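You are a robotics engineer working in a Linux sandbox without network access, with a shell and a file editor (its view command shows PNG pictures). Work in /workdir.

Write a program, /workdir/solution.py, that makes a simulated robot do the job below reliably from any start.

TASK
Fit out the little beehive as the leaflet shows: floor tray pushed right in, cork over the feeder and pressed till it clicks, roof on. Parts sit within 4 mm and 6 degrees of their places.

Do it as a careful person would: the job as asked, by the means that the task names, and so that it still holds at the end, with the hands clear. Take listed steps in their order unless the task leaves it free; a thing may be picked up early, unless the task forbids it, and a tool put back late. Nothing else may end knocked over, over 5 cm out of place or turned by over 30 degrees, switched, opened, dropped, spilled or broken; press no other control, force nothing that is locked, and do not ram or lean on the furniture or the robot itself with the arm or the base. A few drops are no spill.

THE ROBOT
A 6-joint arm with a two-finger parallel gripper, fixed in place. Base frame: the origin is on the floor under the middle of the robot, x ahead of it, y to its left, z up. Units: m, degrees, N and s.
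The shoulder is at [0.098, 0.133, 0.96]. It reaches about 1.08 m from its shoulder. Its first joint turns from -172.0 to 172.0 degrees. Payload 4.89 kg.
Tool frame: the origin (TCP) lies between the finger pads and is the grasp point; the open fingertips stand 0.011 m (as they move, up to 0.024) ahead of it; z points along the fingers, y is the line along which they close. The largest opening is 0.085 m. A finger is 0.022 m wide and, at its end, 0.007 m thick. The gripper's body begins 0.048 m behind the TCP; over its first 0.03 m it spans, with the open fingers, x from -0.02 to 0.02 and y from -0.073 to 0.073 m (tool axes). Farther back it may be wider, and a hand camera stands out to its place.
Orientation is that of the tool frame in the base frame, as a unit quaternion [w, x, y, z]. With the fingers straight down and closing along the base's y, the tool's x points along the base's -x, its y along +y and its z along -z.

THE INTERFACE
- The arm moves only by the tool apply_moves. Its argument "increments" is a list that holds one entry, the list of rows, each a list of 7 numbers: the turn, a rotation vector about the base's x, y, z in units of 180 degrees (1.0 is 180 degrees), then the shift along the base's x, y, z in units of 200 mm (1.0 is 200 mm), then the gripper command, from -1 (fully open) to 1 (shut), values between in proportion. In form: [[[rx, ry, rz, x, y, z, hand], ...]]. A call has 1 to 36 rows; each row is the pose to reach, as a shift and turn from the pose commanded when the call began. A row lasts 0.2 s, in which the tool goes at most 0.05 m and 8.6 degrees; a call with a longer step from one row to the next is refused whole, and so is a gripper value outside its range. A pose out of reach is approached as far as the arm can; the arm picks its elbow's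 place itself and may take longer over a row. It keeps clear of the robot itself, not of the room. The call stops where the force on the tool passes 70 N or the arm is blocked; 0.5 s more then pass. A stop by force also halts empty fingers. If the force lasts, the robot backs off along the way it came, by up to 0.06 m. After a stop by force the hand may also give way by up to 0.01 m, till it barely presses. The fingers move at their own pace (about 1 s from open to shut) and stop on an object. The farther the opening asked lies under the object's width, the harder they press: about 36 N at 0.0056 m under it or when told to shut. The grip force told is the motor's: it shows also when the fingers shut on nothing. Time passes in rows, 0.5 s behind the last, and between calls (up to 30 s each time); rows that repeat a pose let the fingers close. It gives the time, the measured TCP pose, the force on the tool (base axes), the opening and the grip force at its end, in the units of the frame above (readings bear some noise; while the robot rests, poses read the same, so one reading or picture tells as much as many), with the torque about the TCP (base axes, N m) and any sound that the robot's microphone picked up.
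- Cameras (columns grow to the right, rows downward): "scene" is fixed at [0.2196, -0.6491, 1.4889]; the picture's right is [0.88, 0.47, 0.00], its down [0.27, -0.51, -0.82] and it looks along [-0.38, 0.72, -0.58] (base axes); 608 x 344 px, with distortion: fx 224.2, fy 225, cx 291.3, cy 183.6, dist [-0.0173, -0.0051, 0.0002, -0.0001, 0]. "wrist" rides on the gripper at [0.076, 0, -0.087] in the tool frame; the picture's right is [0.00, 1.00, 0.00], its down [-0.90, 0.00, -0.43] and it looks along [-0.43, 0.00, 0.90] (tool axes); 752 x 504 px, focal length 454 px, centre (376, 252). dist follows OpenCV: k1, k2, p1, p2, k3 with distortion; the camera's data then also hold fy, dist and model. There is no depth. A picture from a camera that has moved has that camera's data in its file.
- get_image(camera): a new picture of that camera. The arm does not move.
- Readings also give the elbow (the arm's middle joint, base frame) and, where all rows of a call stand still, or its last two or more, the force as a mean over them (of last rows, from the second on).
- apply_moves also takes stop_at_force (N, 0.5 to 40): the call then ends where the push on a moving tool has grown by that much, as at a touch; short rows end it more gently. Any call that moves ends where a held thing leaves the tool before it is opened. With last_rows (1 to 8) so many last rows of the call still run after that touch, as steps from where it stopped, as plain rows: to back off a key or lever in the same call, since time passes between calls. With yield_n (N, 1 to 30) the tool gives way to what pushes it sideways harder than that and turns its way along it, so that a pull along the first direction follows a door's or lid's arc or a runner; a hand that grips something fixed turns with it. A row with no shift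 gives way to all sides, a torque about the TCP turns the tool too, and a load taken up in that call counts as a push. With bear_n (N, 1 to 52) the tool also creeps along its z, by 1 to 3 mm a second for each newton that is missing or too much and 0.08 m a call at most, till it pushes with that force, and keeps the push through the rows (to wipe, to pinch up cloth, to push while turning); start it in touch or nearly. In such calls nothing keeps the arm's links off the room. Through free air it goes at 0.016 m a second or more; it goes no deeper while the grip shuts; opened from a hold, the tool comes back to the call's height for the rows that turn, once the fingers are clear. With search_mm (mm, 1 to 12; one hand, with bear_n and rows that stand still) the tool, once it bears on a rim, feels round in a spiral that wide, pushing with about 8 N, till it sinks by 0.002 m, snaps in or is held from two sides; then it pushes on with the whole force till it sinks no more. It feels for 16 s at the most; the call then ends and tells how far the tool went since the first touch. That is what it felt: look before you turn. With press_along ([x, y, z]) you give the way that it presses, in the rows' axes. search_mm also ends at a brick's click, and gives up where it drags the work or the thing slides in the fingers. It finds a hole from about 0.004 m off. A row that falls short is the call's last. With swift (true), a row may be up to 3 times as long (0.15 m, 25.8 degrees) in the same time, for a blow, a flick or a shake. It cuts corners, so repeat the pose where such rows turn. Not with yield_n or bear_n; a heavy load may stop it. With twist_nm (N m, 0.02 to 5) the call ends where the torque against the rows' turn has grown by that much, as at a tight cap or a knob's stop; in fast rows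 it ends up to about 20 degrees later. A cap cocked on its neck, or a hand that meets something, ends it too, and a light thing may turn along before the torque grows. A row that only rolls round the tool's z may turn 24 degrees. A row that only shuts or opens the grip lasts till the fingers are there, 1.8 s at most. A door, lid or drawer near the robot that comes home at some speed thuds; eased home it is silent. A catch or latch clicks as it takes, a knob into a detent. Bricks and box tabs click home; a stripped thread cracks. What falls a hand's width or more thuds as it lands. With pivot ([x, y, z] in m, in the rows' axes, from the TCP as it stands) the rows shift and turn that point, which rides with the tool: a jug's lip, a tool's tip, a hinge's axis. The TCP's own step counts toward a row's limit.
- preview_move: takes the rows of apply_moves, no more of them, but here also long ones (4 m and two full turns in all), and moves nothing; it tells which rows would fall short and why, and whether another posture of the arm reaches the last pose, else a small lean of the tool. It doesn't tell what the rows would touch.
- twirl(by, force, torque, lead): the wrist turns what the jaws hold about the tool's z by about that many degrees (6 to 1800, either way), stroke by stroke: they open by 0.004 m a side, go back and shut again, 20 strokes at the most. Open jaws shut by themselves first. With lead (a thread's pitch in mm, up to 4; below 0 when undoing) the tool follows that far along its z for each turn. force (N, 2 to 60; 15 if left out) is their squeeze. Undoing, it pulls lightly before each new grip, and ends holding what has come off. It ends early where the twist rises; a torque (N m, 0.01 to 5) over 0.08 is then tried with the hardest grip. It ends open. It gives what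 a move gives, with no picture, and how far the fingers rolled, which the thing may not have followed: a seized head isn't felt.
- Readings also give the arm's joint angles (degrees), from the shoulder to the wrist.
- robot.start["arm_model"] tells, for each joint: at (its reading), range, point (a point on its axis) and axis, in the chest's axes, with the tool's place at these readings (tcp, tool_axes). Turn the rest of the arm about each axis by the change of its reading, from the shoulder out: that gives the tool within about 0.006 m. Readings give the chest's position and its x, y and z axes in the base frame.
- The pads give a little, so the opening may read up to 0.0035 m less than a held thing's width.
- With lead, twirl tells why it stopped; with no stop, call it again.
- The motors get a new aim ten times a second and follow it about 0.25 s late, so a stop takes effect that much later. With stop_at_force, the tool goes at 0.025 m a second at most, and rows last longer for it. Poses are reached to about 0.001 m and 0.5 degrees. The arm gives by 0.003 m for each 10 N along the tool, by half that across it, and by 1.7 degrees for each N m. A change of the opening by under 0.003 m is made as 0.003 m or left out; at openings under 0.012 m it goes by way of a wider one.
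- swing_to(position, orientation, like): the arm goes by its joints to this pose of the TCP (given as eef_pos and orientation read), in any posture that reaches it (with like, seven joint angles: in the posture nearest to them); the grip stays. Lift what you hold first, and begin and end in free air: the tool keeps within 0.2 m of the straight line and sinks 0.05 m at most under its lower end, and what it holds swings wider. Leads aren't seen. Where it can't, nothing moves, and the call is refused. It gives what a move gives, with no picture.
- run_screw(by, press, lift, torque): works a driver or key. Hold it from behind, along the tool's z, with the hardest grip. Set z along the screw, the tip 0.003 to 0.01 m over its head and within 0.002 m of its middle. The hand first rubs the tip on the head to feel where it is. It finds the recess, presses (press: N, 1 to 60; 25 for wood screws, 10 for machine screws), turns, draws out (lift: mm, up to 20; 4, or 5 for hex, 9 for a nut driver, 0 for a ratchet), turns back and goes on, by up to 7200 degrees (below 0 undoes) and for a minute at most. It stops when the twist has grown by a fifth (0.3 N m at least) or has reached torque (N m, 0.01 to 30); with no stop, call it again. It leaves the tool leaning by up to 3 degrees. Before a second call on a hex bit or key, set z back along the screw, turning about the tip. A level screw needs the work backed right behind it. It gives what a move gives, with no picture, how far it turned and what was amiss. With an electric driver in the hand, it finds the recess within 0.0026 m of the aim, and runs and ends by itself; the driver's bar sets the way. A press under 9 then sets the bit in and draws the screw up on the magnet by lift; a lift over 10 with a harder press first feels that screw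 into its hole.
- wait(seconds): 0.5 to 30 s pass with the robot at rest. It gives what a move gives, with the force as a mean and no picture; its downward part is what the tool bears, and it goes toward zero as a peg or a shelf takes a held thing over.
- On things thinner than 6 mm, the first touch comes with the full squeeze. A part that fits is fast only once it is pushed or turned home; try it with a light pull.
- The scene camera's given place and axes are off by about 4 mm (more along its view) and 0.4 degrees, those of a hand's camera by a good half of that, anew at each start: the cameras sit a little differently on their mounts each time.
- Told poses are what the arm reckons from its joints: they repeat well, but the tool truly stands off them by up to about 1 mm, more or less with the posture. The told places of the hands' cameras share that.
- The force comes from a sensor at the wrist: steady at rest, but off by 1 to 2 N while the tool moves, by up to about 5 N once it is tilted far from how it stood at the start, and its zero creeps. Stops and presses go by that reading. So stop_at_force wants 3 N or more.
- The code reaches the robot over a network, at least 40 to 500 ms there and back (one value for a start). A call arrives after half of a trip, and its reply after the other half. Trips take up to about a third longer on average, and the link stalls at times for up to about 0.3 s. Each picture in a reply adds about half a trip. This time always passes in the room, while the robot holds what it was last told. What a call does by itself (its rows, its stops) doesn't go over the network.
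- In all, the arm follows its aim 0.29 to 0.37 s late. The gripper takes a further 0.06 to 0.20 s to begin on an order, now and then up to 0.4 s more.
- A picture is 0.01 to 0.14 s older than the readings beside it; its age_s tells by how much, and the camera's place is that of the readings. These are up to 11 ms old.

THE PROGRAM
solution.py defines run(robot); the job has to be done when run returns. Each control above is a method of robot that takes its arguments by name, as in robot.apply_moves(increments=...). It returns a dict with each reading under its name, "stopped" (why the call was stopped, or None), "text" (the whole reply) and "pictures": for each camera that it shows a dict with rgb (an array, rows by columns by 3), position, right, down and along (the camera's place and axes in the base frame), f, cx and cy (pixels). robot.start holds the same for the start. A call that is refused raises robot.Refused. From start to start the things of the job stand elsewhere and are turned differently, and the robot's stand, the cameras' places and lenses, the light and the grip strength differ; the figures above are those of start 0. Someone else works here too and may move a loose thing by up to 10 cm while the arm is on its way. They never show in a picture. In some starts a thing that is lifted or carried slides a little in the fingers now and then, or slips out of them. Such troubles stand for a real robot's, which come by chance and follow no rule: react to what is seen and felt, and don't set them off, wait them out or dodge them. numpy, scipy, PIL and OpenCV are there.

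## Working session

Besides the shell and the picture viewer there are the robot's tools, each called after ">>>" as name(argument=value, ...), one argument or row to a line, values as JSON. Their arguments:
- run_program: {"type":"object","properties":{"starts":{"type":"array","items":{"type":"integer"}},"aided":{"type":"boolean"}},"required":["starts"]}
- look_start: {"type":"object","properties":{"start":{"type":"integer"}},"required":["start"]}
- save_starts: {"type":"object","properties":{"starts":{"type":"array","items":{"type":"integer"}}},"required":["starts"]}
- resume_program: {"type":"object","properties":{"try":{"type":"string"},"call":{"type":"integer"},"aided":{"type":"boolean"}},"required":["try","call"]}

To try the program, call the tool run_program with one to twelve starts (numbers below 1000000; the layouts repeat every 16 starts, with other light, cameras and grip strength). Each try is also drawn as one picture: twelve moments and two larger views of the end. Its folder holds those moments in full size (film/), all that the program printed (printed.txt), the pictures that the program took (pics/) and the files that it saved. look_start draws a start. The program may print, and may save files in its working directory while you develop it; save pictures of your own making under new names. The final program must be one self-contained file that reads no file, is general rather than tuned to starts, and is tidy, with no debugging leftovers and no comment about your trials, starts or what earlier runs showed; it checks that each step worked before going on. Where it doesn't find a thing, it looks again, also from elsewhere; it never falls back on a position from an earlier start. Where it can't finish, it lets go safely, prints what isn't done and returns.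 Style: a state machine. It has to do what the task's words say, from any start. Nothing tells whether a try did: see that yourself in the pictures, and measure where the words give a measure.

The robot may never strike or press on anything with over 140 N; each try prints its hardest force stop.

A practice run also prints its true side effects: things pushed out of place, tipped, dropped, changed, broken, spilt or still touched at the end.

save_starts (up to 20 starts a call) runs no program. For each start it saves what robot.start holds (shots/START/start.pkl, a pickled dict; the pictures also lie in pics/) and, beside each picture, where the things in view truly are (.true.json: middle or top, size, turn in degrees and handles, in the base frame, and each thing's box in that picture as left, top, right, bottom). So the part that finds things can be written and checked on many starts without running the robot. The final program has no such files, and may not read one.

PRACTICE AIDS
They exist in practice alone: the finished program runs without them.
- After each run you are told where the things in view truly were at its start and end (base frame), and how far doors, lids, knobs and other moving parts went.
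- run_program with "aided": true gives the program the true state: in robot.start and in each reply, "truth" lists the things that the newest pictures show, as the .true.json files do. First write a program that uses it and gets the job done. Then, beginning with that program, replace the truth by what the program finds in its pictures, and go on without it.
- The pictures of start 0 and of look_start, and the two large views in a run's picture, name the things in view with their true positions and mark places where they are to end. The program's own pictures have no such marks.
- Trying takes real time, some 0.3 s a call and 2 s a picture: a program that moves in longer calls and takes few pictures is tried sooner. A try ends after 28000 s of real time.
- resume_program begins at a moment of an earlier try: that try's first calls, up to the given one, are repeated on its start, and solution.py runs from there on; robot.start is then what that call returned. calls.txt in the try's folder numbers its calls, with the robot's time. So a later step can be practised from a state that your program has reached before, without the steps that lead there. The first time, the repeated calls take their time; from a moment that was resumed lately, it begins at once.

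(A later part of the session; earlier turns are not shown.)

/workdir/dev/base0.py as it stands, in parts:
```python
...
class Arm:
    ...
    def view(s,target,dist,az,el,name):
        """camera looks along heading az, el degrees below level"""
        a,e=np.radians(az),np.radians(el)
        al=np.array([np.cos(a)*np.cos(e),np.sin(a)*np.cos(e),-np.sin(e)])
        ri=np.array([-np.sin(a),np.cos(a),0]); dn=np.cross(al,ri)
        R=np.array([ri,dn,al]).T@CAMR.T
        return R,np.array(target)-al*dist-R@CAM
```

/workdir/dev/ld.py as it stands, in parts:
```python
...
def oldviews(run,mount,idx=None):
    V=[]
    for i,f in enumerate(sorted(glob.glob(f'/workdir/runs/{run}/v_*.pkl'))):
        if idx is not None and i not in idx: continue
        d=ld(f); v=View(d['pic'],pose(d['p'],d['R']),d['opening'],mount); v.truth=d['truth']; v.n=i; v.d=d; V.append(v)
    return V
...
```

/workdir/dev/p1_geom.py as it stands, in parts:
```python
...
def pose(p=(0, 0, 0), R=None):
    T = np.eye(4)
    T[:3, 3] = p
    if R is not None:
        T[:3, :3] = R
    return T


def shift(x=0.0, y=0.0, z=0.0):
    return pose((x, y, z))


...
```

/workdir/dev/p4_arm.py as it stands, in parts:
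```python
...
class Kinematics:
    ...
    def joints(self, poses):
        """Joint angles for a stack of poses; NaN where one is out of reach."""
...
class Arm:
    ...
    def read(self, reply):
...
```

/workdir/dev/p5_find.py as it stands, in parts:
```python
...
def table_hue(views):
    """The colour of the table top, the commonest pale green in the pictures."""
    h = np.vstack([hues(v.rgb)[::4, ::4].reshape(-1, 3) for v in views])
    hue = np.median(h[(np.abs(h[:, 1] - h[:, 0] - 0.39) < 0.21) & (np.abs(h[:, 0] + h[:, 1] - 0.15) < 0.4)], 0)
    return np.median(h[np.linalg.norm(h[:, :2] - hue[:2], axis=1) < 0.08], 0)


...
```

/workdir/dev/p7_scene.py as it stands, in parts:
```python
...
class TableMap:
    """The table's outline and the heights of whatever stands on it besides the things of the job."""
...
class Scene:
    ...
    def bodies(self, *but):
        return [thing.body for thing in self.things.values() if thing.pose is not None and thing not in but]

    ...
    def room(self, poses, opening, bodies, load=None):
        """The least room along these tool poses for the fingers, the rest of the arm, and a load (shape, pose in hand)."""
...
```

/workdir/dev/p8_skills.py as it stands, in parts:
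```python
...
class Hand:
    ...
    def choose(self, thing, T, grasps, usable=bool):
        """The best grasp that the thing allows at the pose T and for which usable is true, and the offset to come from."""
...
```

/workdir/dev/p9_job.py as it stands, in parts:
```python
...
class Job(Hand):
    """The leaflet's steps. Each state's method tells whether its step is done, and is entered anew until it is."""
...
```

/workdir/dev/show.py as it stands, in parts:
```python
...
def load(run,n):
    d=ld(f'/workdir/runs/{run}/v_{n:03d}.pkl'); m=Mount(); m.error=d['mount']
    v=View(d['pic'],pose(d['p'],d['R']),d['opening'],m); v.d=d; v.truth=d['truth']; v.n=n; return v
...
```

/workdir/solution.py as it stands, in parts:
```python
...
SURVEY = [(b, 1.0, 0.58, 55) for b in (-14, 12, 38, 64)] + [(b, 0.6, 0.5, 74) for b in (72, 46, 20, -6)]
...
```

```bash
cd /workdir; cat dev/p9_job.py; cat dev/dbg.py dev/build.sh dev/lg.sh dev/show.py dev/ld.py tmp/p1.py
```

```text
# ---------------------------------------------------------------- the job

class Fitting:
    """How a part goes down into the hive (mm).

    Its seat, where it comes from, the heights over the seat at which it may catch, the points of it that have to be
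    in line and how closely, and how far over the seat it is let go where the fingers can't follow it down.
    """

    def __init__(self, seat, above, catches, points, tolerance, gap=0.0):
        self.seat, self.above, self.catches, self.gap = seat, at_mm(*above), catches, gap
        self.points, self.tolerance = np.array(points) * MM, tolerance * MM

    def stations(self, seat):
        return [self.above @ seat, at_mm(0, 0, max(self.catches) + 5) @ seat, at_mm(0, 0, self.gap) @ seat]

    def heights(self):
        """Heights over the seat for the way down, close together where the part could catch."""
        heights, end = [max(self.catches) + 5.0], self.gap or -3.5
        while heights[-1] > end:
            step = 1.2 if any(-2 < heights[-1] - c < 6 for c in (*self.catches, 0)) else 4
            heights.append(max(heights[-1] - step, end))
        return heights + heights[-1:]


FITTINGS = {
    "gate": Fitting(at_mm(ENTRANCE, -68.3, FLOOR) @ turn(X, 0.8), (0, -14, 48), (40,), [(-30, 0, 0), (30, 0, 0)], 0.35),
    "excluder": Fitting(at_mm(GROOVE, 0, FLOOR), (0, 0, 132), (120, 113.5, 101), [(0, -55, 0), (0, 55, 0)], 0.35),
    "feeder": Fitting(at_mm(FEEDER_BAY, 0, FLOOR), (0, 0, 132), (120, 113.5, 101), [(0, -55, 0), (0, 55, 0)], 0.5),
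    **{f"frame {i + 1}": Fitting(at_mm(x, 0, LEDGE - 92), (0, 0, 121), (109, 17, 10.5, 6), [(0, -61, 92), (0, 61, 92)], 0.4, 4.5)
       for i, x in enumerate(FRAME_SLOTS[::-1])},
    "crown board": Fitting(at_mm(0, 0, BOARD_REST), (0, 0, 20), (6,), [(-115, 0, 0), (115, 0, 0)], 0.45),
    "cork": Fitting(at_mm(FEED_HOLE, 0, BOARD_REST), (0, 0, 25), (6,), [(0, 0, 0)], 0.4),
    "roof": Fitting(at_mm(0, 0, 129), (0, 0, 45), (17,), [(-120, 0, 0), (120, 0, 0)], 0.55)}
TRAY_HOME, TRAY_LET_GO, TRAY_OUTSIDE = at_mm(-23.5, 0, 8), at_mm(-93, 0, 11), at_mm(-239, 0, 12)
NUDGES = [(0, 0), (0, 0), (0.7, 0.4), (-0.7, -0.4), (0.7, -0.8), (-0.7, 0.8)]


class Job(Hand):
    """The leaflet's steps. Each state's method tells whether its step is done, and is entered anew until it is."""

    def __init__(self, robot):
        super().__init__(robot)
        self.things = self.scene.things
        self.hive, self.tray, self.gate, self.cork = (self.things[name] for name in ("hive", "floor tray", "gate", "cork"))

    def survey(self):
        scene, mount, views = self.scene, self.arm.mount, []
        for stations in (SURVEY, SECOND_SURVEY):
            views += self.sweep(stations)
            if scene.hue is None:
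                scene.hue = table_hue(views)
                line_up(mount, views)
                calibrate(mount, views, [])
            for thing in self.things.values():
                if thing.name == "rack":
                    large = [t for t in self.things.values() if t.pose is not None and t.shape.radius > 0.08 and t.holder is None]
                    for t, T in zip(large, calibrate(mount, views, [t.body for t in large])):
                        scene.place(t, T)
                if thing.pose is None and thing.holder is None and (T := scene.seek(thing, views)) is not None:
                    scene.place(thing, T)
            missing = [t.name for t in self.things.values() if t.pose is None and t.grasps]
            if not missing:
                scene.table = TableMap(views, scene.hue, scene.bodies())
                return True
        raise Trouble(f"not to be seen: {', '.join(missing)}")

    # the hive's place

    def fits(self, thing, grasp, stations, H, but=(), spare=0.0):
        """Whether the thing, held so, can go through these poses in the frame H of the hive."""
        way = [T @ grasp.pose for a, b in zip(stations, stations[1:]) for T in straight(H @ a, H @ b, 0.02)]
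        if not self.arm.kinematics.reaches(way + [way[-1] @ shift(z=-0.04)]):
            return False
        seated = [t for t in self.scene.contents(self.hive) if t is not thing]
        outside = self.scene.bodies(thing, self.hive, *seated, *but)
        inside = [(HIVE, H)] + [(t.shape, H @ t.seat) for t in seated]
        return bool((self.scene.room(way, grasp.loosened, outside, (thing.shape, inv(grasp.pose))) > SNUG + (spare, spare, 0)).all()
                    and (self.scene.room(way, grasp.loosened, inside) > SNUG).all())

    def pushes(self, H, spare=0.0):
        """Tool poses, in the tray's frame, with which the shut fingers can push it home."""
        bodies = self.scene.bodies(self.tray, self.hive) + [(HIVE, H)]
        for lean, roll in itertools.product((50, 42, 58), (180, 90, -90, 0)):
            ahead = 11 * np.cos(np.radians(lean)) if roll in (0, 180) else 7 * np.cos(np.radians(lean))
            P = at_mm(-105 - ahead, 0, 9) @ pointing(0, lean, roll) @ shift(z=-tip_ahead(0))
            way = straight(H @ at_mm(-12, 0, 0) @ TRAY_LET_GO @ P @ shift(z=-0.04), H @ TRAY_LET_GO @ P)
            if (self.scene.room(way + straight(way[-1], H @ TRAY_HOME @ P), 0.0, bodies) > SNUG + (0, spare, 0)).all():
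                yield P

    def suits(self, H, spare):
        """Whether the hive, standing at H, leaves room to put in the tray and the gate, as far as they aren't in."""
        tray, gate, fitting = self.tray, self.gate, FITTINGS["gate"]
        return ((tray.holder is self.hive
                 or any(self.fits(tray, g, [TRAY_OUTSIDE, TRAY_LET_GO], H, spare=spare) for g in tray.grasps if g.cost < 0.1)
                 and next(self.pushes(H, spare), None) is not None)
                and any(self.fits(gate, g, fitting.stations(fitting.seat), H, [tray], spare)
                        for g in gate.grasps if g.cost < 0.15 and g.pose[2, 0] < 0))

    def place_for_hive(self):
        """The nearest pose for the hive that suits, stands clear of the rest and leaves the low parts within reach."""
        hive, scene = self.hive, self.scene
        x, y, yaw = *hive.pose[:2, 3], yaw_of(hive.pose)
        others = scene.bodies(hive, *scene.contents(hive))
        low = np.array([move(t.pose, t.grasps[0].pose[:3, 3]) for t in self.things.values()
                        if t.grasps and t.holder is None and t.shape.high[2] < 0.08]) * (1, 1, 0) + (0, 0, TABLE + 0.022)
        steps = np.arange(-0.2, 0.21, 0.02)
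        places = np.array(list(itertools.product(x + steps, y + steps, yaw + np.arange(-180, 180, 15))))
        reach = np.linalg.norm(places[:, :2] - self.arm.kinematics.shoulder[:2], axis=1)
        places, reach = places[reach < 0.8], reach[reach < 0.8]
        cost = np.hypot(places[:, 0] - x, places[:, 1] - y) / 0.1 + np.abs(places[:, 2] - yaw) / 120 + np.abs(reach - 0.65) / 0.15
        rim = np.unique(np.c_[HIVE.cage[:, :2], np.full(len(HIVE.cage), 0.016)], axis=0)
        for H in planars(places[np.argsort(cost)]):
            foot = move(H, rim)
            if (scene.table.margin(foot).min() > 0.03 and scene.gaps(foot, others).min() > 0.015
                    and HIVE.depth(move(inv(H), low)).min() > 0.06 and self.suits(H, 0.012)
                    and self.choose(hive, hive.pose, hive.grasps, lambda g: self.can_leave(hive, g, H))):
                return H
        raise Trouble("there is no place for the hive")

    def make_room(self):
        """Stands the hive where its tray slot and its front are free, and measures it and the camera's mount there."""
        hive = self.hive
        if not self.suits(hive.pose, 0.004):
            H = self.place_for_hive()
            note("hive to", H, hive.pose)
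            if not self.pick(hive, hive.grasps, lambda g: self.can_leave(hive, g, H)):
                return False
            self.lift(0.012)
            self.set_down(H)
            self.release(self.grasp.opening)
            self.scene.place(hive, H)
        views = self.views_of(hive, 0.3, 3)
        if not self.verify(hive, views):
            return False
        self.scene.place(hive, calibrate(self.arm.mount, views, [hive.body])[0])
        note("mount", self.arm.mount.error * np.r_[[1000] * 3, [57.3] * 3], hive.pose)
        return self.suits(hive.pose, 0.0)

    def tool_for(self, station):
        """The tool's pose with which the thing in the hand stands at this pose in the hive's frame."""
        return self.hive.pose @ station @ inv(self.hold)

    def offset(self, seat, T):
        """Where the pose T lies from a seat in the hive."""
        return inv(seat) @ inv(self.hive.pose) @ T

    def hover(self, station):
        """Brings what is held to a pose by the hive, and makes sure there of the hive and of the hold."""
        hive = self.hive
        for _ in range(4):
            tool = self.tool_for(station)
            blind = len(self.view.seen_from(tool).visible(*hive.body, self.in_sight(tool, hive))) < 120
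            if blind:
                known = hive.pose
                self.verify(hive, self.views_of(hive, 0.42))
                if np.all(np.less(apart(known, hive.pose), (1.5 * MM, 0.7))):
                    self.scene.place(hive, known)
            if np.dot(apart(self.arm.aim, self.tool_for(station)), (1, MM)) > 3 * MM:
                self.travel(self.tool_for(station))
            self.check_load()
            if (blind or self.verify(hive, [self.view])) and np.dot(apart(self.arm.aim, self.tool_for(station)), (1, MM)) < 12 * MM:
                return
        raise Trouble(f"the {self.held.name} can't be brought in line")

    # the floor tray

    def insert_tray(self):
        tray, hive = self.tray, self.hive
        if self.held is not tray:
            if not self.suits(hive.pose, 0.0):
                self.make_room()
            if not self.pick(tray, tray.grasps, lambda g: self.fits(tray, g, [TRAY_OUTSIDE, TRAY_LET_GO], hive.pose)):
                raise Trouble("the floor tray can't be taken")
            self.lift(0.03)
        for nudge in NUDGES[1:]:
            aside = at_mm(0, *nudge)
            self.hover(at_mm(-6, 0, 0) @ TRAY_OUTSIDE)
            outside = self.tool_for(aside @ TRAY_OUTSIDE)
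            self.go([outside], speed=0.03)
            self.arm.settle(outside, move(self.hold, [(0.105, 0, 0), (-0.1, 0, 0)]), 0.7 * MM, (1, 1, 0.5))
            tray.haunts.append(hive.pose @ at_mm(0, 0, -3) @ TRAY_LET_GO)
            self.feel(self.tool_for(aside @ TRAY_LET_GO), 0.02)
            note("tray in", self.offset(TRAY_LET_GO, self.arm.tool @ self.hold))
            if self.offset(TRAY_LET_GO, self.arm.tool @ self.hold)[0, 3] > -4 * MM:
                self.release(self.grasp.loosened)
                tray.holder, tray.seat = hive, inv(hive.pose) @ tray.pose
                return True
            self.go([outside], speed=0.04)
        raise Trouble("the floor tray doesn't go into its slot")

    def push_tray(self):
        tray, hive = self.tray, self.hive
        P = next(self.pushes(hive.pose), None)
        if P is None:
            raise Trouble("there is no room to push the floor tray")
        start = at_mm(tray.seat[0, 3] / MM - 8, 0, 11) @ P
        self.travel(hive.pose @ start @ shift(z=-0.04))
        self.arm.open_to(0)
        if not self.verify(hive, [self.look()]):
            return False
        self.go([hive.pose @ start], speed=0.06)
        self.feel(hive.pose @ at_mm(3, 0, 3) @ TRAY_HOME @ P, 0.012)
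        felt = self.offset(TRAY_HOME, self.arm.tool @ inv(P))[0, 3]
        back = shift(*(-0.012 * hive.pose[:3, 0])) @ self.arm.aim
        self.go([back, back @ shift(z=-0.07)], speed=0.06)
        self.arm.open_to(WIDEST)
        tray.seat = shift(min(felt, 0)) @ TRAY_HOME
        self.verify(hive, [self.look()])
        seen = self.refit(tray, [self.view], sigmas=(6, 1, 1, 0.3, 0.3, 0.5))
        note("tray home", felt, seen, self.offset(TRAY_HOME, tray.pose))
        return (self.offset(TRAY_HOME, tray.pose)[0, 3] if seen else felt) > -1.5 * MM

    # the gate

    def turn_gate(self, usable):
        """Tips the gate onto its back, so that its lug can be taken; if need be, first lays it where that can be done."""
        gate, spots = self.gate, self.free_spots(self.gate, 0.06)
        lugs = [g for g in gate.grasps if usable(g)]
        middle = at_mm(0, -30, 0)
        landings = list(itertools.islice((S @ middle for S in spots if self.choose(gate, S @ middle @ ON_BACK, lugs)), 30))

        @functools.cache
        def tipping(grasp):
            poses = (S @ resting(GATE, turn(X, -lean)) for lean in (32, 24, 17) for S in landings)
            return next((T for T in poses if self.can_leave(gate, grasp, T)), None)

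        sides = side_grasps()
        if self.pick(gate, sides, lambda g: tipping(g) is not None):
            T = tipping(self.grasp)
            after = levelled(T) @ at_mm(0, 6, 0) @ ON_BACK
        else:
            sides = [g for g in sides if g.cost == 0 and tipping(g) is not None]
            stages = list(itertools.islice((S @ inv(middle) for S in spots if self.choose(gate, S @ inv(middle) @ FACE_DOWN, sides)), 30))

            def stage(grasp):
                poses = ((S @ resting(GATE, turn(X, pitch)), S @ FACE_DOWN) for pitch in (69, 77, 85) for S in stages)
                return next((pair for pair in poses if self.can_leave(gate, grasp, pair[0])), None)

            if not self.pick(gate, side_grasps() + skewed_grasps() + end_grasps(), lambda g: stage(g) is not None):
                raise Trouble("the gate can't be taken")
            T, after = stage(self.grasp)
        self.lift(0.035)
        self.check_load()
        self.set_down(T)
        self.release(WIDEST)
        gate.pose = after
        self.verify(gate, self.views_of(gate, 0.25))

    def insert_gate(self):
        gate, fitting = self.gate, FITTINGS["gate"]

        def usable(grasp):
            return self.fits(gate, grasp, fitting.stations(fitting.seat), self.hive.pose)

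        if self.held is not gate:
            if not self.suits(self.hive.pose, 0.0):
                self.make_room()
            if not self.pick(gate, gate.grasps, usable):
                self.turn_gate(usable)
                return False
            self.lift(0.035)
        return self.lower(gate, fitting, fitting.seat)

    # the parts that go in from above

    def insert(self, name):
        thing, fitting = self.things[name], FITTINGS[name]
        base = self.things["crown board"].seat @ inv(FITTINGS["crown board"].seat) if thing is self.cork else UPRIGHT

        def seat_for(grasp):
            seats = sorted((base @ fitting.seat @ T for T in thing.turns), key=lambda S: self.effort(self.hive.pose @ S @ grasp.pose))
            return next((S for S in seats if self.fits(thing, grasp, fitting.stations(S), self.hive.pose)), None)

        if self.held is not thing:
            if not self.pick(thing, thing.grasps, lambda g: seat_for(g) is not None):
                raise Trouble(f"the {thing.name} can't be taken")
            self.arm.clicked &= thing is not self.cork
            self.lift(0.04)
            self.check_load()
        seat = seat_for(self.grasp)
        if seat is None:
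            raise Trouble(f"there is no room to put the {thing.name} in")
        return self.lower(thing, fitting, seat)

    def effort(self, tool):
        """How far the joints have to turn to this pose."""
        now, then = self.arm.kinematics.joints([self.arm.aim, tool])
        return np.nan_to_num(np.abs(then - now).max(), nan=360)

    def lower(self, thing, fitting, seat):
        """Lowers the thing in the hand to its seat, slowly where it could catch, lets go and checks how it sits."""
        for nudge in NUDGES:
            self.hover(fitting.above @ seat)
            thing.haunts.append(self.hive.pose @ seat)
            way = [self.tool_for(at_mm(*nudge, h) @ seat) for h in fitting.heights()]
            self.go(way[:1], speed=0.05)
            self.arm.settle(way[0], move(self.hold, fitting.points), fitting.tolerance)
            self.arm.run(way[1:], stop_at_force=4)
            self.check_hold()
            note("lowered", thing, self.offset(seat, self.arm.tool @ self.hold))
            if self.offset(seat, self.arm.tool @ self.hold)[2, 3] < (fitting.gap + 2.5) * MM:
                self.release(self.grasp.loosened)
                return self.sits(thing, seat)
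            self.go([way[0], self.tool_for(fitting.above @ seat)], speed=0.05)
        raise Trouble(f"the {thing.name} doesn't go in")

    def sits(self, thing, seat):
        """Whether the part is seen in its seat."""
        hive = self.hive
        thing.holder, thing.seat = hive, seat
        self.scene.place(hive, hive.pose)
        views = self.views_of(thing, 0.3) if thing.shape.radius > 0.1 else [self.look()]
        self.refit(hive, views)
        seen = self.refit(thing, views, sigmas=(1.5, 1.5, 1.5, 0.5, 0.5, 1))
        distance, angle = apart(hive.pose @ seat, thing.pose)
        note("sits", thing, seen, self.offset(seat, thing.pose))
        if seen and distance < 3.5 * MM and (angle < 4.5 or thing is self.cork):
            thing.seat = inv(hive.pose) @ thing.pose if thing.shape in (BOARD, CORK) else seat
            return True
        thing.holder, thing.lost = None, not seen
        return False

    def press_cork(self):
        hive, cork = self.hive, self.cork
        top = shift(*cork.seat[:2, 3], BOARD_REST * MM + 18 * MM)
        P = min((top @ pointing(0, 0, roll) @ shift(z=-tip_ahead(0)) for roll in range(0, 360, 30)), key=lambda T: self.effort(hive.pose @ T))
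        self.travel(hive.pose @ at_mm(0, 0, 50) @ P)
        if not self.verify(hive, [self.look()]):
            return False
        self.arm.open_to(0)
        self.go([hive.pose @ at_mm(0, 0, 12) @ P], speed=0.05)
        for force in (22, 34):
            self.feel(hive.pose @ at_mm(0, 0, -16) @ P, 0.005, force)
            note("press", force, self.offset(P, self.arm.tool), self.arm.force)
            if self.arm.clicked:
                break
        self.go([hive.pose @ at_mm(0, 0, 80) @ P], speed=0.06)
        self.arm.open_to(WIDEST)
        self.verify(hive, self.views_of(hive, 0.3, 2))
        return self.arm.clicked

    def inspect(self):
        """Looks the hive over from three sides; what shows of its parts has to be in place."""
        hive, views = self.hive, self.views_of(self.hive, 0.3, 3)
        if not self.verify(hive, views):
            return False
        for part in (self.tray, self.gate, self.things["roof"]):
            if self.refit(part, views, sigmas=(2, 2, 2, 1, 1, 1)):
                distance, angle = apart(hive.pose @ part.seat, part.pose)
                note("inspect", part, self.offset(part.seat, part.pose))
                if distance > 4 * MM or angle > 6:
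                    raise Trouble(f"the {part.name} isn't in its place")
        return True

    # troubles

    def recover(self):
        """Brings the hand out of touch."""
        self.arm.follow([self.scene.raised(self.arm.aim, self.arm.aim[2, 3] + 0.01)], speed=0.03)

    def leave_off(self):
        """Lets go of what is held where it is safe, and takes the hand up out of the way."""
        try:
            if self.held is not None:
                self.put_back()
        except Trouble:
            if self.held is not None:
                self.arm.follow([shift(z=-0.4) @ self.arm.aim], speed=0.02, stop_at_force=4)
                self.release(self.grasp.opening)
        self.arm.follow([self.scene.raised(self.arm.aim, TABLE + 0.35)], speed=0.1)


STATES = [("look over the table", Job.survey), ("make room round the hive", Job.make_room),
          ("put the floor tray in", Job.insert_tray), ("push the floor tray home", Job.push_tray),
          ("put the gate in", Job.insert_gate),
          *[(f"put the {name} in", functools.partial(Job.insert, name=name)) for name in list(FITTINGS)[1:-1]],
          ("press the cork till it clicks", Job.press_cork), ("put the roof on", functools.partial(Job.insert, name="roof")),
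          ("check the hive", Job.inspect)]
TRIES = 5


def run(robot):
    job, state, tries = Job(robot), 0, 0
    while state < len(STATES) and tries < TRIES:
        task, enter = STATES[state]
        note("STATE", task)
        try:
            done = enter(job)
        except (Trouble, robot.Refused) as trouble:
            print(f"While trying to {task}: {trouble}.")
            note("TROUBLE", trouble)
            job.recover()
            done = False
        state, tries = (state + 1, 0) if done else (state, tries + 1)
    job.leave_off()
    left = [task for task, _ in STATES[state:]]
    print(f"Not done: {'; '.join(left)}." if left else "The hive is fitted out.")

import pickle, time
np.set_printoptions(precision=3,suppress=True,linewidth=200)
_n=[0]; _A=[None]; _calls=[0]; LOUD=[True]; _log=open('log.txt','w')
def _fmt(a):
    if isinstance(a,Thing): return a.name
    if isinstance(a,np.ndarray) and a.shape==(4,4):
        return '[%s|%s]'%(' '.join('%.1f'%x for x in a[:3,3]*1000),' '.join('%.1f'%x for x in np.degrees(rotvec(a))))
    if isinstance(a,(float,np.floating)): return '%.4g'%a
    return str(a)
def note(*a):
    if a[0]=='refit': a=(a[0],a[1],inv(a[1].pose)@a[2])+a[3:]
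    if a[0]=='hold': a=a[:2]+a[3:]
    print('#%d v%d t%.0f'%(_calls[0],_n[0]-1,_A[0].reply.get('time',0) if _A[0] else 0),*map(_fmt,a),file=_log,flush=True)
def _picture(self):
    o=self.robot.get_image(camera="wrist"); P=o['pictures']['wrist']; _calls[0]+=1
    J=globals().get('_J')
    st=None if J is None else dict(poses={n:t.pose for n,t in J.things.items()},held=J.held and J.held.name,hold=J.hold)
    pickle.dump(dict(pic={k:v for k,v in P.items()},truth=o.get('truth'),p=self.tool[:3,3],R=self.tool[:3,:3],opening=self.opening,q=self.reply['joint angles'],mount=self.mount.error.copy(),state=st),open(f'v_{_n[0]:03d}.pkl','wb'))
    v=View(P,self.tool,self.opening,self.mount); v.n=_n[0]; v.truth=o.get('truth'); _n[0]+=1
    return v
Arm.picture=_picture
_read=Arm.read
def _rd(self,reply):
    _A[0]=self; r=_read(self,reply); _calls[0]+=1
    extra={k:v for k,v in reply.items() if k not in('time','eef_pos','orientation','force','moment','opening','gripper_force','joint angles','elbow','chest position','chest axes','stopped','text','pictures','truth','arm_model') and v is not None}
    extra={k:v for k,v in extra.items() if not k.startswith(('mean','joints allow','stopped'))}
    st=reply.get('stopped') or ''
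    if extra or (st and 'changed by as much' not in st): note('   reply',st[:150],np.array(reply['force']),extra or '')
    print(_calls[0]-1,reply.get('text'),file=_txt,flush=True)
    return r
_txt=open('replies.txt','w')
Arm.read=_rd

_init=Job.__init__
def _ji(self,robot):
    global _J
    _init(self,robot); _J=self
Job.__init__=_ji
#!/bin/bash
cd /workdir; cat dev/p[0-9]_*.py "$@" > solution.py; python3 -m py_compile solution.py && wc -l solution.py
#!/bin/bash
# lg.sh RUNPATTERN FROM [TO] : log excerpt
for R in /workdir/runs/$1*; do echo "== $(basename $R)"; sed -n "/${2:-STATE}/,${3:+/$3/}${3:+p}$([ -z "$3" ] && echo '$p')" $R/log.txt | grep -v "settle\|refit hive\|near 0.[5-9]\|grasp " | cut -c1-150; done
# show.py RUN n n n ... : program's pictures with the believed poses drawn in
exec(open('/workdir/dev/ld.py').read())
def load(run,n):
    d=ld(f'/workdir/runs/{run}/v_{n:03d}.pkl'); m=Mount(); m.error=d['mount']
    v=View(d['pic'],pose(d['p'],d['R']),d['opening'],m); v.d=d; v.truth=d['truth']; v.n=n; return v
KIT=kit()
def believed(v,st=None):
    st=st or v.d['state']; out={n:(KIT[n].shape,T) for n,T in st['poses'].items() if T is not None and n in KIT}
    if st['held']: out[st['held']]=(KIT[st['held']].shape,v.tool@st['hold'])
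    return out
if __name__=='__main__':
    run=sys.argv[1]; ims=[]; plain='-p' in sys.argv; ns=[int(a) for a in sys.argv[2:] if a!='-p']
    for n in ns:
        v=load(run,n); B=list(believed(v).values())
        im=v.rgb.copy() if plain else draw(v,B,1,others=B); cv2.putText(im,str(n),(5,22),0,0.8,(255,255,255),2); ims.append(im)
    g=grid(ims,2 if len(ims) in(2,4) else min(3,len(ims)))
    if g.shape[1]>1510: g=cv2.resize(g,None,fx=1510/g.shape[1],fy=1510/g.shape[1],interpolation=cv2.INTER_AREA)
    sv(g)
import glob
for _f in sorted(glob.glob('/workdir/dev/p[0-9]_*.py'))+['/workdir/dev/tools.py']: exec(compile(open(_f).read(),_f,'exec'))
def oldviews(run,mount,idx=None):
    V=[]
    for i,f in enumerate(sorted(glob.glob(f'/workdir/runs/{run}/v_*.pkl'))):
        if idx is not None and i not in idx: continue
        d=ld(f); v=View(d['pic'],pose(d['p'],d['R']),d['opening'],mount); v.truth=d['truth']; v.n=i; v.d=d; V.append(v)
    return V
SH={'hive body':HIVE,'floor tray':TRAY,'entrance gate':GATE,'queen excluder':EXCLUDER,'feeder':FEEDER,'comb frame':FRAME,'crown board':BOARD,'hive roof':ROOF,'cork':CORK,'frame holder':RACK,'gate holder':STAND}
def truths(V):
    D={}
    for v in V:
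        for t in v.truth or []:
            if t['name'] not in SH: continue
            sh=SH[t['name']]; c=t['centre']; T=planar(c[0],c[1],t['yaw'],c[2])
            if t['name']=='entrance gate': T=T@turn(X,t['tilt'])
            D[t['name'],tuple(c)]=(t['name'],sh,T@shift(*-sh.middle))
    return list(D.values())
exec(open('/workdir/dev/ld.py').read())
import time
def note(*a): pass
class FakeRobot:
    start=ld('/workdir/shots/0/start.pkl')
def offline(r):
    J=Job(FakeRobot()); V=oldviews(r,J.arm.mount,range(8 if int(r[:3])>8 else 6)); J.sweep=lambda s:V if s is SURVEY else []; J.view=V[-1]; J.survey(); return J
if __name__=='__main__':
  for r in sys.argv[1:]:
    J=offline(r); g=J.gate; t0=time.time(); B=J.scene.bodies(g)+[g.body]
    side,skew,ends=([x for x in f() if J.way_in(g.pose,x,B) is not None] for f in (side_grasps,skewed_grasps,end_grasps))
    print(r,'r=%.2f'%np.hypot(g.middle[0]-.06,g.middle[1]),'side',len(side),'skew',len(skew),'ends',len(ends),end=' ')
    for n in ('roof','cork','crown board','floor tray','feeder','excluder','frame 1','hive'):
        t=J.things[n]; c=J.choose(t,t.pose,t.grasps,bool); print(n[:5],None if c is None else round(float(c[0].cost),2),end=' ')
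    print('suits',J.suits(J.hive.pose,0.004),'%.0fs'%(time.time()-t0))
```

```bash
cd /workdir; tail -25 runs/020_start9/log.txt | cut -c1-220; echo; tail -25 runs/020_start12/log.txt | cut -c1-220; cat dev/tools.py
```

```text
#89 v26 t245 grip gate 0.0101 44.3 [ 0.36 -1.17  0.58]
#93 v27 t257 hold gate 0.6982 119 [-0.6 0.1 1.6|0.1 0.6 0.4]
#93 v27 t257 refit hive [-0.2 0.9 0.1|-0.0 0.0 0.7] 0.5804 326
#99 v27 t267 settle 5 [0.436 0.01  0.118]
#100 v27 t272 lowered gate [-0.1 1.3 -0.3|0.2 0.0 -0.3]
#103 v28 t276 refit hive [-0.1 -0.4 0.3|0.0 0.0 -0.0] 0.6164 422
#103 v28 t276 refit gate [0.3 0.3 -0.4|0.4 -0.2 0.3] 0.5916 144
#103 v28 t276 sits gate True [0.3 0.3 -0.4|0.4 -0.2 0.3]
#103 v28 t276 STATE put the excluder in
#103 v28 t276 grasp excluder [0.0 0.0 119.4|127.3 127.3 0.0] 0 [-0.    0.    0.09]
#103 v28 t276 TROUBLE there is no free way
#104 v28 t278 STATE put the excluder in
#104 v28 t278 grasp excluder [0.0 0.0 119.4|127.3 127.3 0.0] 0 [-0.    0.    0.09]
#104 v28 t278 TROUBLE there is no free way
#105 v28 t279 STATE put the excluder in
#105 v28 t279 grasp excluder [0.0 0.0 119.4|127.3 127.3 0.0] 0 [-0.    0.    0.09]
#105 v28 t279 TROUBLE there is no free way
#106 v28 t280 STATE put the excluder in
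#106 v28 t280 grasp excluder [0.0 0.0 119.4|127.3 127.3 0.0] 0 [-0.    0.    0.09]
#106 v28 t280 TROUBLE there is no free way
#107 v28 t282    reply  [-1.3 -0.1  0.1] {'out of reach, approached as far as the arm can': 'row 1 (row 1: joint 3 at its end (1 is at the shoulder); short by 0.006 m and 0.0 degrees)'}
#107 v28 t282 STATE put the excluder in
#107 v28 t282 grasp excluder [0.0 0.0 119.4|127.3 127.3 0.0] 0 [-0.    0.    0.09]
#107 v28 t282 TROUBLE there is no free way
#109 v28 t284    reply  [-1.7  0.2 -0.4] {'out of reach, approached as far as the arm can': 'row 1 (row 1: joint 3 at its end (1 is at the shoulder); short by 0.01 m and 0.0 degrees)'}

#33 v13 t102 refit hive [-0.1 0.6 0.2|-0.0 -0.0 -0.0] 0.6659 626
#35 v14 t109 hold floor tray 0.6472 91 [0.3 -0.2 0.8|0.5 -0.4 0.1]
#36 v14 t111 settle 0 [0.352 0.345 0.895]
#38 v14 t120 tray in [0.4 0.0 0.6|0.2 -0.3 0.1]
#40 v14 t125 STATE push the floor tray home
#43 v15 t132 refit hive [0.3 0.1 -0.0|-0.0 -0.0 -0.3] 0.7813 87
#48 v16 t147 refit hive [0.4 0.1 0.1|0.0 0.0 0.1] 0.6241 111
#48 v16 t147 refit floor tray [-0.1 -0.2 -0.6|-0.0 0.1 0.1] 0.6678 74
#48 v16 t147 tray home 0.0001251 True [-0.1 -0.2 -0.6|-0.0 0.1 0.1]
#48 v16 t147 STATE put the gate in
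#48 v16 t147 grasp gate [0.0 7.3 62.7|89.3 -89.3 53.7] 0 [-0.005 -0.003  0.09 ]
#51 v17 t157 refit gate [-0.3 -0.4 -0.5|0.8 0.2 0.6] 0.8851 174
#52 v17 t159 settle 0 [0.043 0.42  0.36 ]
#53 v18 t159 near 0.866 173
#55 v18 t165 grip gate 0.06 26.5 [-0.33  0.55  0.2 ]
#57 v19 t167 hold gate 0.836 138 [-0.0 0.3 -0.9|-1.2 -0.9 0.3]
#57 v19 t167 TROUBLE there is no free way
#58 v19 t170 STATE put the gate in
#58 v19 t170 TROUBLE there is no free way
#59 v19 t173 STATE put the gate in
#59 v19 t173 TROUBLE there is no free way
#60 v19 t176 STATE put the gate in
#60 v19 t176 TROUBLE there is no free way
#61 v19 t180 STATE put the gate in
#61 v19 t180 TROUBLE there is no free way
# development helpers (not part of the solution)
import pickle,glob,json,sys,os
from PIL import Image
def ld(f): return pickle.load(open(f,'rb'))
def grid(ims,n):
    h=max(i.shape[0] for i in ims);w=max(i.shape[1] for i in ims)
    ims=[np.pad(i,((0,h-i.shape[0]),(0,w-i.shape[1]),(0,0))) for i in ims]
    ims=list(ims)+[ims[0]*0]*((-len(ims))%n)
    return np.vstack([np.hstack(ims[i:i+n]) for i in range(0,len(ims),n)])
def sv(a,f='tmp/o.png'): Image.fromarray(np.ascontiguousarray(a)).save('/workdir/'+f)
np.set_printoptions(precision=4,suppress=True,linewidth=160)
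def rect(view,T,xr,yr,res=0.25,tick=5):
    """picture rectified on the xy plane of T (mm ranges), with ticks"""
    xs=np.arange(xr[0],xr[1],res);ys=np.arange(yr[1],yr[0],-res)
    P=np.stack(np.broadcast_arrays(xs[None,:],ys[:,None],0.),-1)*MM
    uv=view.project(move(T,P.reshape(-1,3)))[0].reshape(len(ys),len(xs),2).astype(np.float32)
    im=cv2.remap(view.rgb,uv[...,0],uv[...,1],cv2.INTER_CUBIC)
    for x in range(int(np.ceil(xr[0]/tick))*tick,int(xr[1]),tick):
        c=int(round((x-xr[0])/res)); big=x%(2*tick)==0
        for y in range(int(np.ceil(yr[0]/tick))*tick,int(yr[1]),tick):
            r=int(round((yr[1]-y)/res))
            if r<im.shape[0] and c<im.shape[1]: im[r,c]=(255,0,255)
        cv2.line(im,(c,0),(c,8 if big else 4),(255,0,255),1)
        if big: cv2.putText(im,str(x),(c-10,20),0,0.35,(255,0,255),1)
    for y in range(int(np.ceil(yr[0]/tick))*tick,int(yr[1]),tick):
        r=int(round((yr[1]-y)/res)); big=y%(2*tick)==0
        cv2.line(im,(0,r),(8 if big else 4,r),(255,0,255),1)
        if big: cv2.putText(im,str(y),(10,r+4),0,0.35,(255,0,255),1)
    return im
def draw(view,items,scale=1,crop=False,others=()):
    im=cv2.resize(view.rgb,None,fx=scale,fy=scale,interpolation=cv2.INTER_CUBIC); U=[]
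    for sh,T in items:
        k=view.visible(sh,T,others)
        if not len(k): continue
        uv,n,off,ok=view.edge_hits(sh,T,k,2.5); U.append(uv)
        for p,o,g in zip(uv,off,ok):
            q=(p+0.5)*scale-0.5
            cv2.circle(im,(int(q[0]*16),int(q[1]*16)),16,(0,255,0) if g>0.5 and abs(o)<0.8 else (255,0,255),-1,cv2.LINE_AA,4)
    if crop and U:
        U=np.vstack(U)*scale; a=np.maximum(U.min(0)-15,0).astype(int); b=(U.max(0)+15).astype(int); im=im[a[1]:b[1],a[0]:b[0]]
    return im
```

```bash
cd /workdir; cat > dev/state.py <<'EOF'
# restore(run,n): a Job with the believed state at picture n of a run (offline)
exec(open('/workdir/dev/show.py').read().split("if __name__")[0])
import time
def note(*a): pass
class FakeRobot:
    start=ld('/workdir/shots/0/start.pkl')
def restore(r,n):
    J=Job(FakeRobot()); V=oldviews(r,J.arm.mount,range(8)); J.sweep=lambda s:V if s is SURVEY else []; J.view=V[-1]
    v=load(r,n); J.arm.mount.error=v.mount.error; v.mount=J.arm.mount
    st0=load(r,8).d['state']; J.scene.hue=table_hue(V)
    for k,T in st0['poses'].items(): J.things[k].pose=T
    J.scene.table=TableMap(V,J.scene.hue,J.scene.bodies())
    st=v.d['state']
    for k,T in st['poses'].items(): J.things[k].pose=T
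    J.held=J.things[st['held']] if st['held'] else None; J.hold=st['hold']; J.arm.aim=J.arm.tool=v.tool; J.arm.opening=v.opening; J.view=v
    return J
EOF
cat > tmp/r1.py <<'EOF'
exec(open('/workdir/dev/state.py').read())
J=restore('020_start9',28); K=J.arm.kinematics
print(K.joints(J.arm.aim), J.view.d['q'], K.low,K.high, J.arm.aim)
ex=J.things['excluder']; g,back=J.choose(ex,ex.pose,ex.grasps); end=shift(*back)@ex.pose@g.entry
print(K.joints(end))
J=restore('020_start12',19); K=J.arm.kinematics
print(K.joints(J.arm.aim), J.arm.aim); B=J.scene.bodies(J.held)
for h in np.arange(0,0.2,0.02): print(h,J.scene.room([shift(z=h)@J.arm.aim],J.arm.opening,B,J.load))
EOF
OMP_NUM_THREADS=1 python3 tmp/r1.py; python3 dev/show.py 020_start12 17 19
```

```text
[[nan nan nan nan nan nan]] [-4.7, 68.7, 0.0, 13.3, 45.5, 83.8, -171.8] [-120.  -60.   13.  -60.   18. -171.] [120. 108. 152. 215. 162. 171.] [[ 0.7728 -0.257  -0.5803  0.7922]
 [-0.2056 -0.9664  0.1543  0.1006]
 [-0.6005  0.0001 -0.7996  0.9158]
 [ 0.      0.      0.      1.    ]]
[[-19.5034  43.2835  57.1235 100.5627  90.1013 112.0503]]
[[-12.3669  28.7277 109.1541 141.4406  87.1015 -39.9598]] [[-0.8827 -0.4645  0.0714  0.6598]
 [-0.4631  0.8856  0.0361  0.0181]
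 [-0.08   -0.0012 -0.9968  0.807 ]
 [ 0.      0.      0.      1.    ]]
0.0 [0.0315 0.0262 0.0046]
0.02 [0.0314 0.0261 0.0098]
0.04 [0.0313 0.026  0.0097]
0.06 [0.0312 0.0364 0.0046]
0.08 [0.0325 0.0552 0.0068]
0.1 [0.0405 0.0657 0.0246]
0.12 [0.0579 0.0751 0.0446]
0.14 [0.0693 0.0846 0.0538]
0.16 [0.0862 0.0971 0.0737]
0.18 [0.0916 0.263  0.0937]
```

View /workdir/tmp/o.png

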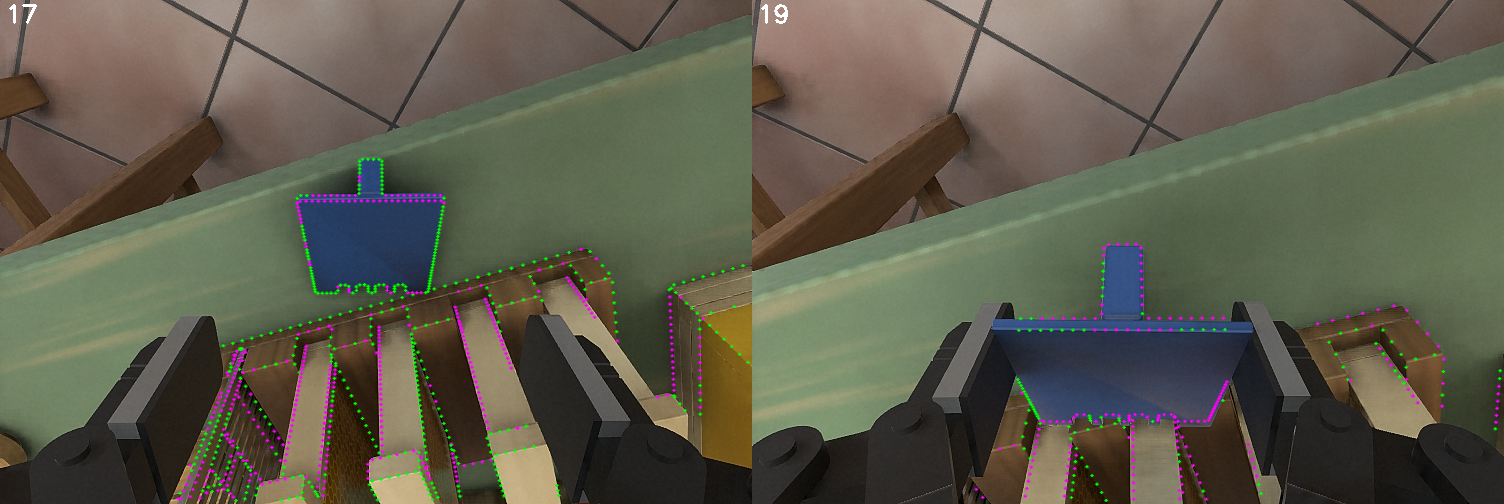

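```bash
cd /workdir; python3 -c "
import pickle;s=pickle.load(open('shots/0/start.pkl','rb'));print(s['arm_model'])"; grep -n "slip\|left the tool\|thud" runs/020_*/log.txt | cut -c1-250; sed -n '/put the crown/,$p' runs/020_start7/log.txt | cut -c1-200 | head -60
```

```text
{'at': [-16.13, 8.76, 0.0, 84.73, 93.48, 90.0, -16.17], 'range': [[-170.0, 170.0], [-95.0, 112.0], [0.0, 0.0], [2.0, 164.0], [-66.0, 273.0], [-170.0, 170.0], [-175.0, 175.0]], 'point': [[0.06, 0.0, 0.0], [0.0983, 0.1326, 0.0], [0.0983, 0.1326, 0.0], [0.1241, -0.0113, 0.42], [0.5, -0.1199, 0.3961], [0.5353, 0.0021, 0.3961], [0.6313, -0.0257, 0.2961]], 'axis': [[0.0, 0.0, 1.0], [0.2777, 0.9607, 0.0], [0.0, 0.0, 0.0], [0.2777, 0.9607, 0.0], [-0.2777, -0.9607, 0.0], [-0.9607, 0.2777, 0.0003], [-0.0003, 0.0001, -1.0]], 'slides': [False, False, False, False, False, False, False], 'tcp': [0.6313, -0.0257, 0.1541], 'tool_axes': [[-1.0, -0.0007, 0.0003], [-0.0007, 1.0, 0.0001], [-0.0003, 0.0001, -1.0]]}
runs/020_start3/log.txt:58:#109 v31 t289    reply stopped in row 5: the held thing left the tool; the commanded pose is now the measured one [-0.3  0.  -0.3] 
runs/020_start3/log.txt:59:#109 v31 t289 TROUBLE the excluder slipped out of the fingers
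runs/020_start3/log.txt:157:#265 v68 t609    reply stopped in row 11: the held thing left the tool; the commanded pose is now the measured one [-0.1 -0.1 -0.2] {'heard': 'thud'}
runs/020_start3/log.txt:158:#265 v68 t609 TROUBLE the crown board slipped out of the fingers
runs/020_start7/log.txt:204:#379 v87 t789    reply stopped in row 13: the held thing left the tool; the commanded pose is now the measured one [-0.4  0.1  0.3] {'heard': 'thud'}
runs/020_start7/log.txt:205:#379 v87 t789 TROUBLE the crown board slipped out of the fingers
#268 v63 t570 STATE put the crown board in
#268 v63 t570 grasp crown board [0.0 0.0 31.7|127.3 -127.3 0.0] 0 [ 0.   -0.    0.09]
#271 v64 t576 refit crown board [-0.2 -0.4 -0.1|-0.0 -0.0 -0.1] 0.8392 262
#272 v64 t578 settle 0 [0.056 0.143 0.088]
#273 v65 t578 near 0.6804 248
#275 v65 t582 grip crown board 0.022 40.6 [-0.38  0.17  0.87]
#277 v66 t584 hold crown board 0.7474 167 [-0.0 0.0 0.4|0.1 -0.1 0.0]
#279 v67 t593 refit hive [-2.6 1.4 -0.1|-0.0 -0.0 0.5] 0.7014 78
#281 v68 t597 hold crown board 0.5918 173 [2.2 0.4 3.1|-0.1 -0.9 0.8]
#285 v68 t602 settle 3 [0.286 0.25  0.48 ]
#286 v68 t604 lowered crown board [-0.1 0.0 5.5|0.1 0.0 -0.1]
#289 v69 t612 refit hive [3.1 0.2 0.1|0.0 0.0 -0.6] 0.7928 57
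#291 v70 t617 hold crown board 0.4306 166 [7.0 0.5 0.7|-0.7 3.6 -0.2]
#291 v70 t617 hold crown board 0.4644 121 [9.4 2.3 -3.6|-1.1 -4.3 -0.1]
#294 v70 t621 settle 2 [0.414 0.254 0.798]
#295 v70 t623 lowered crown board [0.3 -0.1 5.7|0.2 -0.2 -0.1]
#298 v71 t631 refit hive [-0.7 0.3 -0.0|-0.0 -0.0 0.1] 0.7703 64
#300 v72 t636 hold crown board 0.3563 140 [8.4 -0.9 6.2|0.6 -2.4 -0.1]
#300 v72 t636 hold crown board 0.3843 135 [8.9 -1.3 3.8|-1.2 -3.9 -0.1]
#306 v72 t644 settle 5 [0.56  0.191 0.455]
#307 v72 t646 lowered crown board [0.9 0.2 7.0|0.1 -0.1 -0.2]
#310 v73 t653 refit hive [-0.7 -0.2 0.0|0.0 0.0 -0.5] 0.6515 63
#312 v74 t657 hold crown board 0.3337 138 [9.3 -1.2 4.4|-0.9 -3.6 -0.3]
#312 v74 t657 hold crown board 0.3536 142 [9.3 -1.4 6.0|-0.1 -3.5 -0.3]
#314 v74 t660 settle 1 [0.376 0.264 0.122]
#315 v74 t662 lowered crown board [-0.4 -0.4 7.0|0.0 0.0 0.0]
#318 v75 t669 refit hive [-0.4 -0.1 -0.0|0.0 -0.0 -0.1] 0.8414 62
#320 v76 t674 hold crown board 0.2997 174 [6.6 -0.3 2.6|-0.6 3.5 0.3]
#320 v76 t674 hold crown board 0.3345 136 [7.7 -1.5 5.7|-0.4 -1.0 0.0]
#321 v76 t676 settle 0 [0.134 0.371 0.626]
#322 v76 t678 lowered crown board [0.9 -0.9 7.1|0.1 0.0 0.0]
#325 v77 t685 refit hive [-0.1 0.2 -0.0|0.0 0.0 0.0] 0.7887 62
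#327 v78 t690 hold crown board 0.3882 139 [8.1 -0.9 5.8|0.2 -2.2 -0.0]
#327 v78 t690 hold crown board 0.4062 136 [8.9 -1.4 3.8|-1.3 -4.7 -0.0]
#333 v78 t698 settle 5 [0.412 0.106 0.725]
#334 v78 t700 lowered crown board [-0.7 0.8 7.4|0.0 0.0 -0.1]
#335 v78 t701 TROUBLE the crown board doesn't go in
#336 v78 t702 STATE put the crown board in
#338 v79 t709 refit hive [-0.3 -0.4 -0.0|-0.0 -0.0 0.1] 0.7106 59
#340 v80 t714 hold crown board 0.3316 130 [7.5 -0.2 3.3|-0.3 2.6 -0.3]
#340 v80 t714 hold crown board 0.3605 160 [10.0 -2.1 12.9|0.3 -6.5 -0.3]
#347 v80 t723 settle 6 [0.268 0.109 0.098]
#348 v80 t724 lowered crown board [0.1 -0.1 11.1|-0.1 -0.0 -0.1]
#351 v81 t732 refit hive [-0.5 0.1 -0.0|-0.0 -0.0 -0.0] 0.8382 61
#353 v82 t737 hold crown board 0.3126 135 [7.0 -0.7 4.6|0.5 2.2 -0.0]
#353 v82 t737 hold crown board 0.3296 162 [9.9 -2.6 13.5|0.5 -7.8 0.0]
#355 v82 t740 settle 1 [0.414 0.154 0.546]
#356 v82 t741 lowered crown board [-0.0 -0.1 11.0|0.3 -0.2 -0.1]
#359 v83 t748 refit hive [-0.2 -0.1 -0.0|-0.0 -0.0 -0.0] 0.8244 65
#361 v84 t754 hold crown board 0.2631 181 [6.9 -0.1 4.2|0.5 3.9 0.1]
#361 v84 t754 hold crown board 0.309 160 [10.0 -2.5 13.5|0.3 -6.8 -0.0]
#365 v84 t759 settle 3 [0.167 0.173 0.497]
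#366 v84 t760 lowered crown board [0.7 0.4 11.3|0.3 -0.1 -0.1]
#369 v85 t768 refit hive [-0.4 -0.0 -0.0|0.0 0.0 -0.0] 0.831 60
#371 v86 t773 hold crown board 0.2613 182 [6.4 -0.0 6.1|-0.5 4.2 0.4]
#371 v86 t773 hold crown board 0.2958 162 [9.8 -2.2 13.5|0.7 -7.7 0.2]
#374 v86 t777 settle 2 [0.189 0.365 0.178]
#375 v86 t778 lowered crown board [-1.0 -0.7 11.0|-0.4 0.1 0.0]
#378 v87 t786 refit hive [-0.5 -0.1 -0.0|0.0 0.0 0.1] 0.6986 62
#379 v87 t789    reply stopped in row 13: the held thing left the tool; the commanded pose is now the measured one [-0.4  0.1  0.3] {'heard': 'thud'}
```

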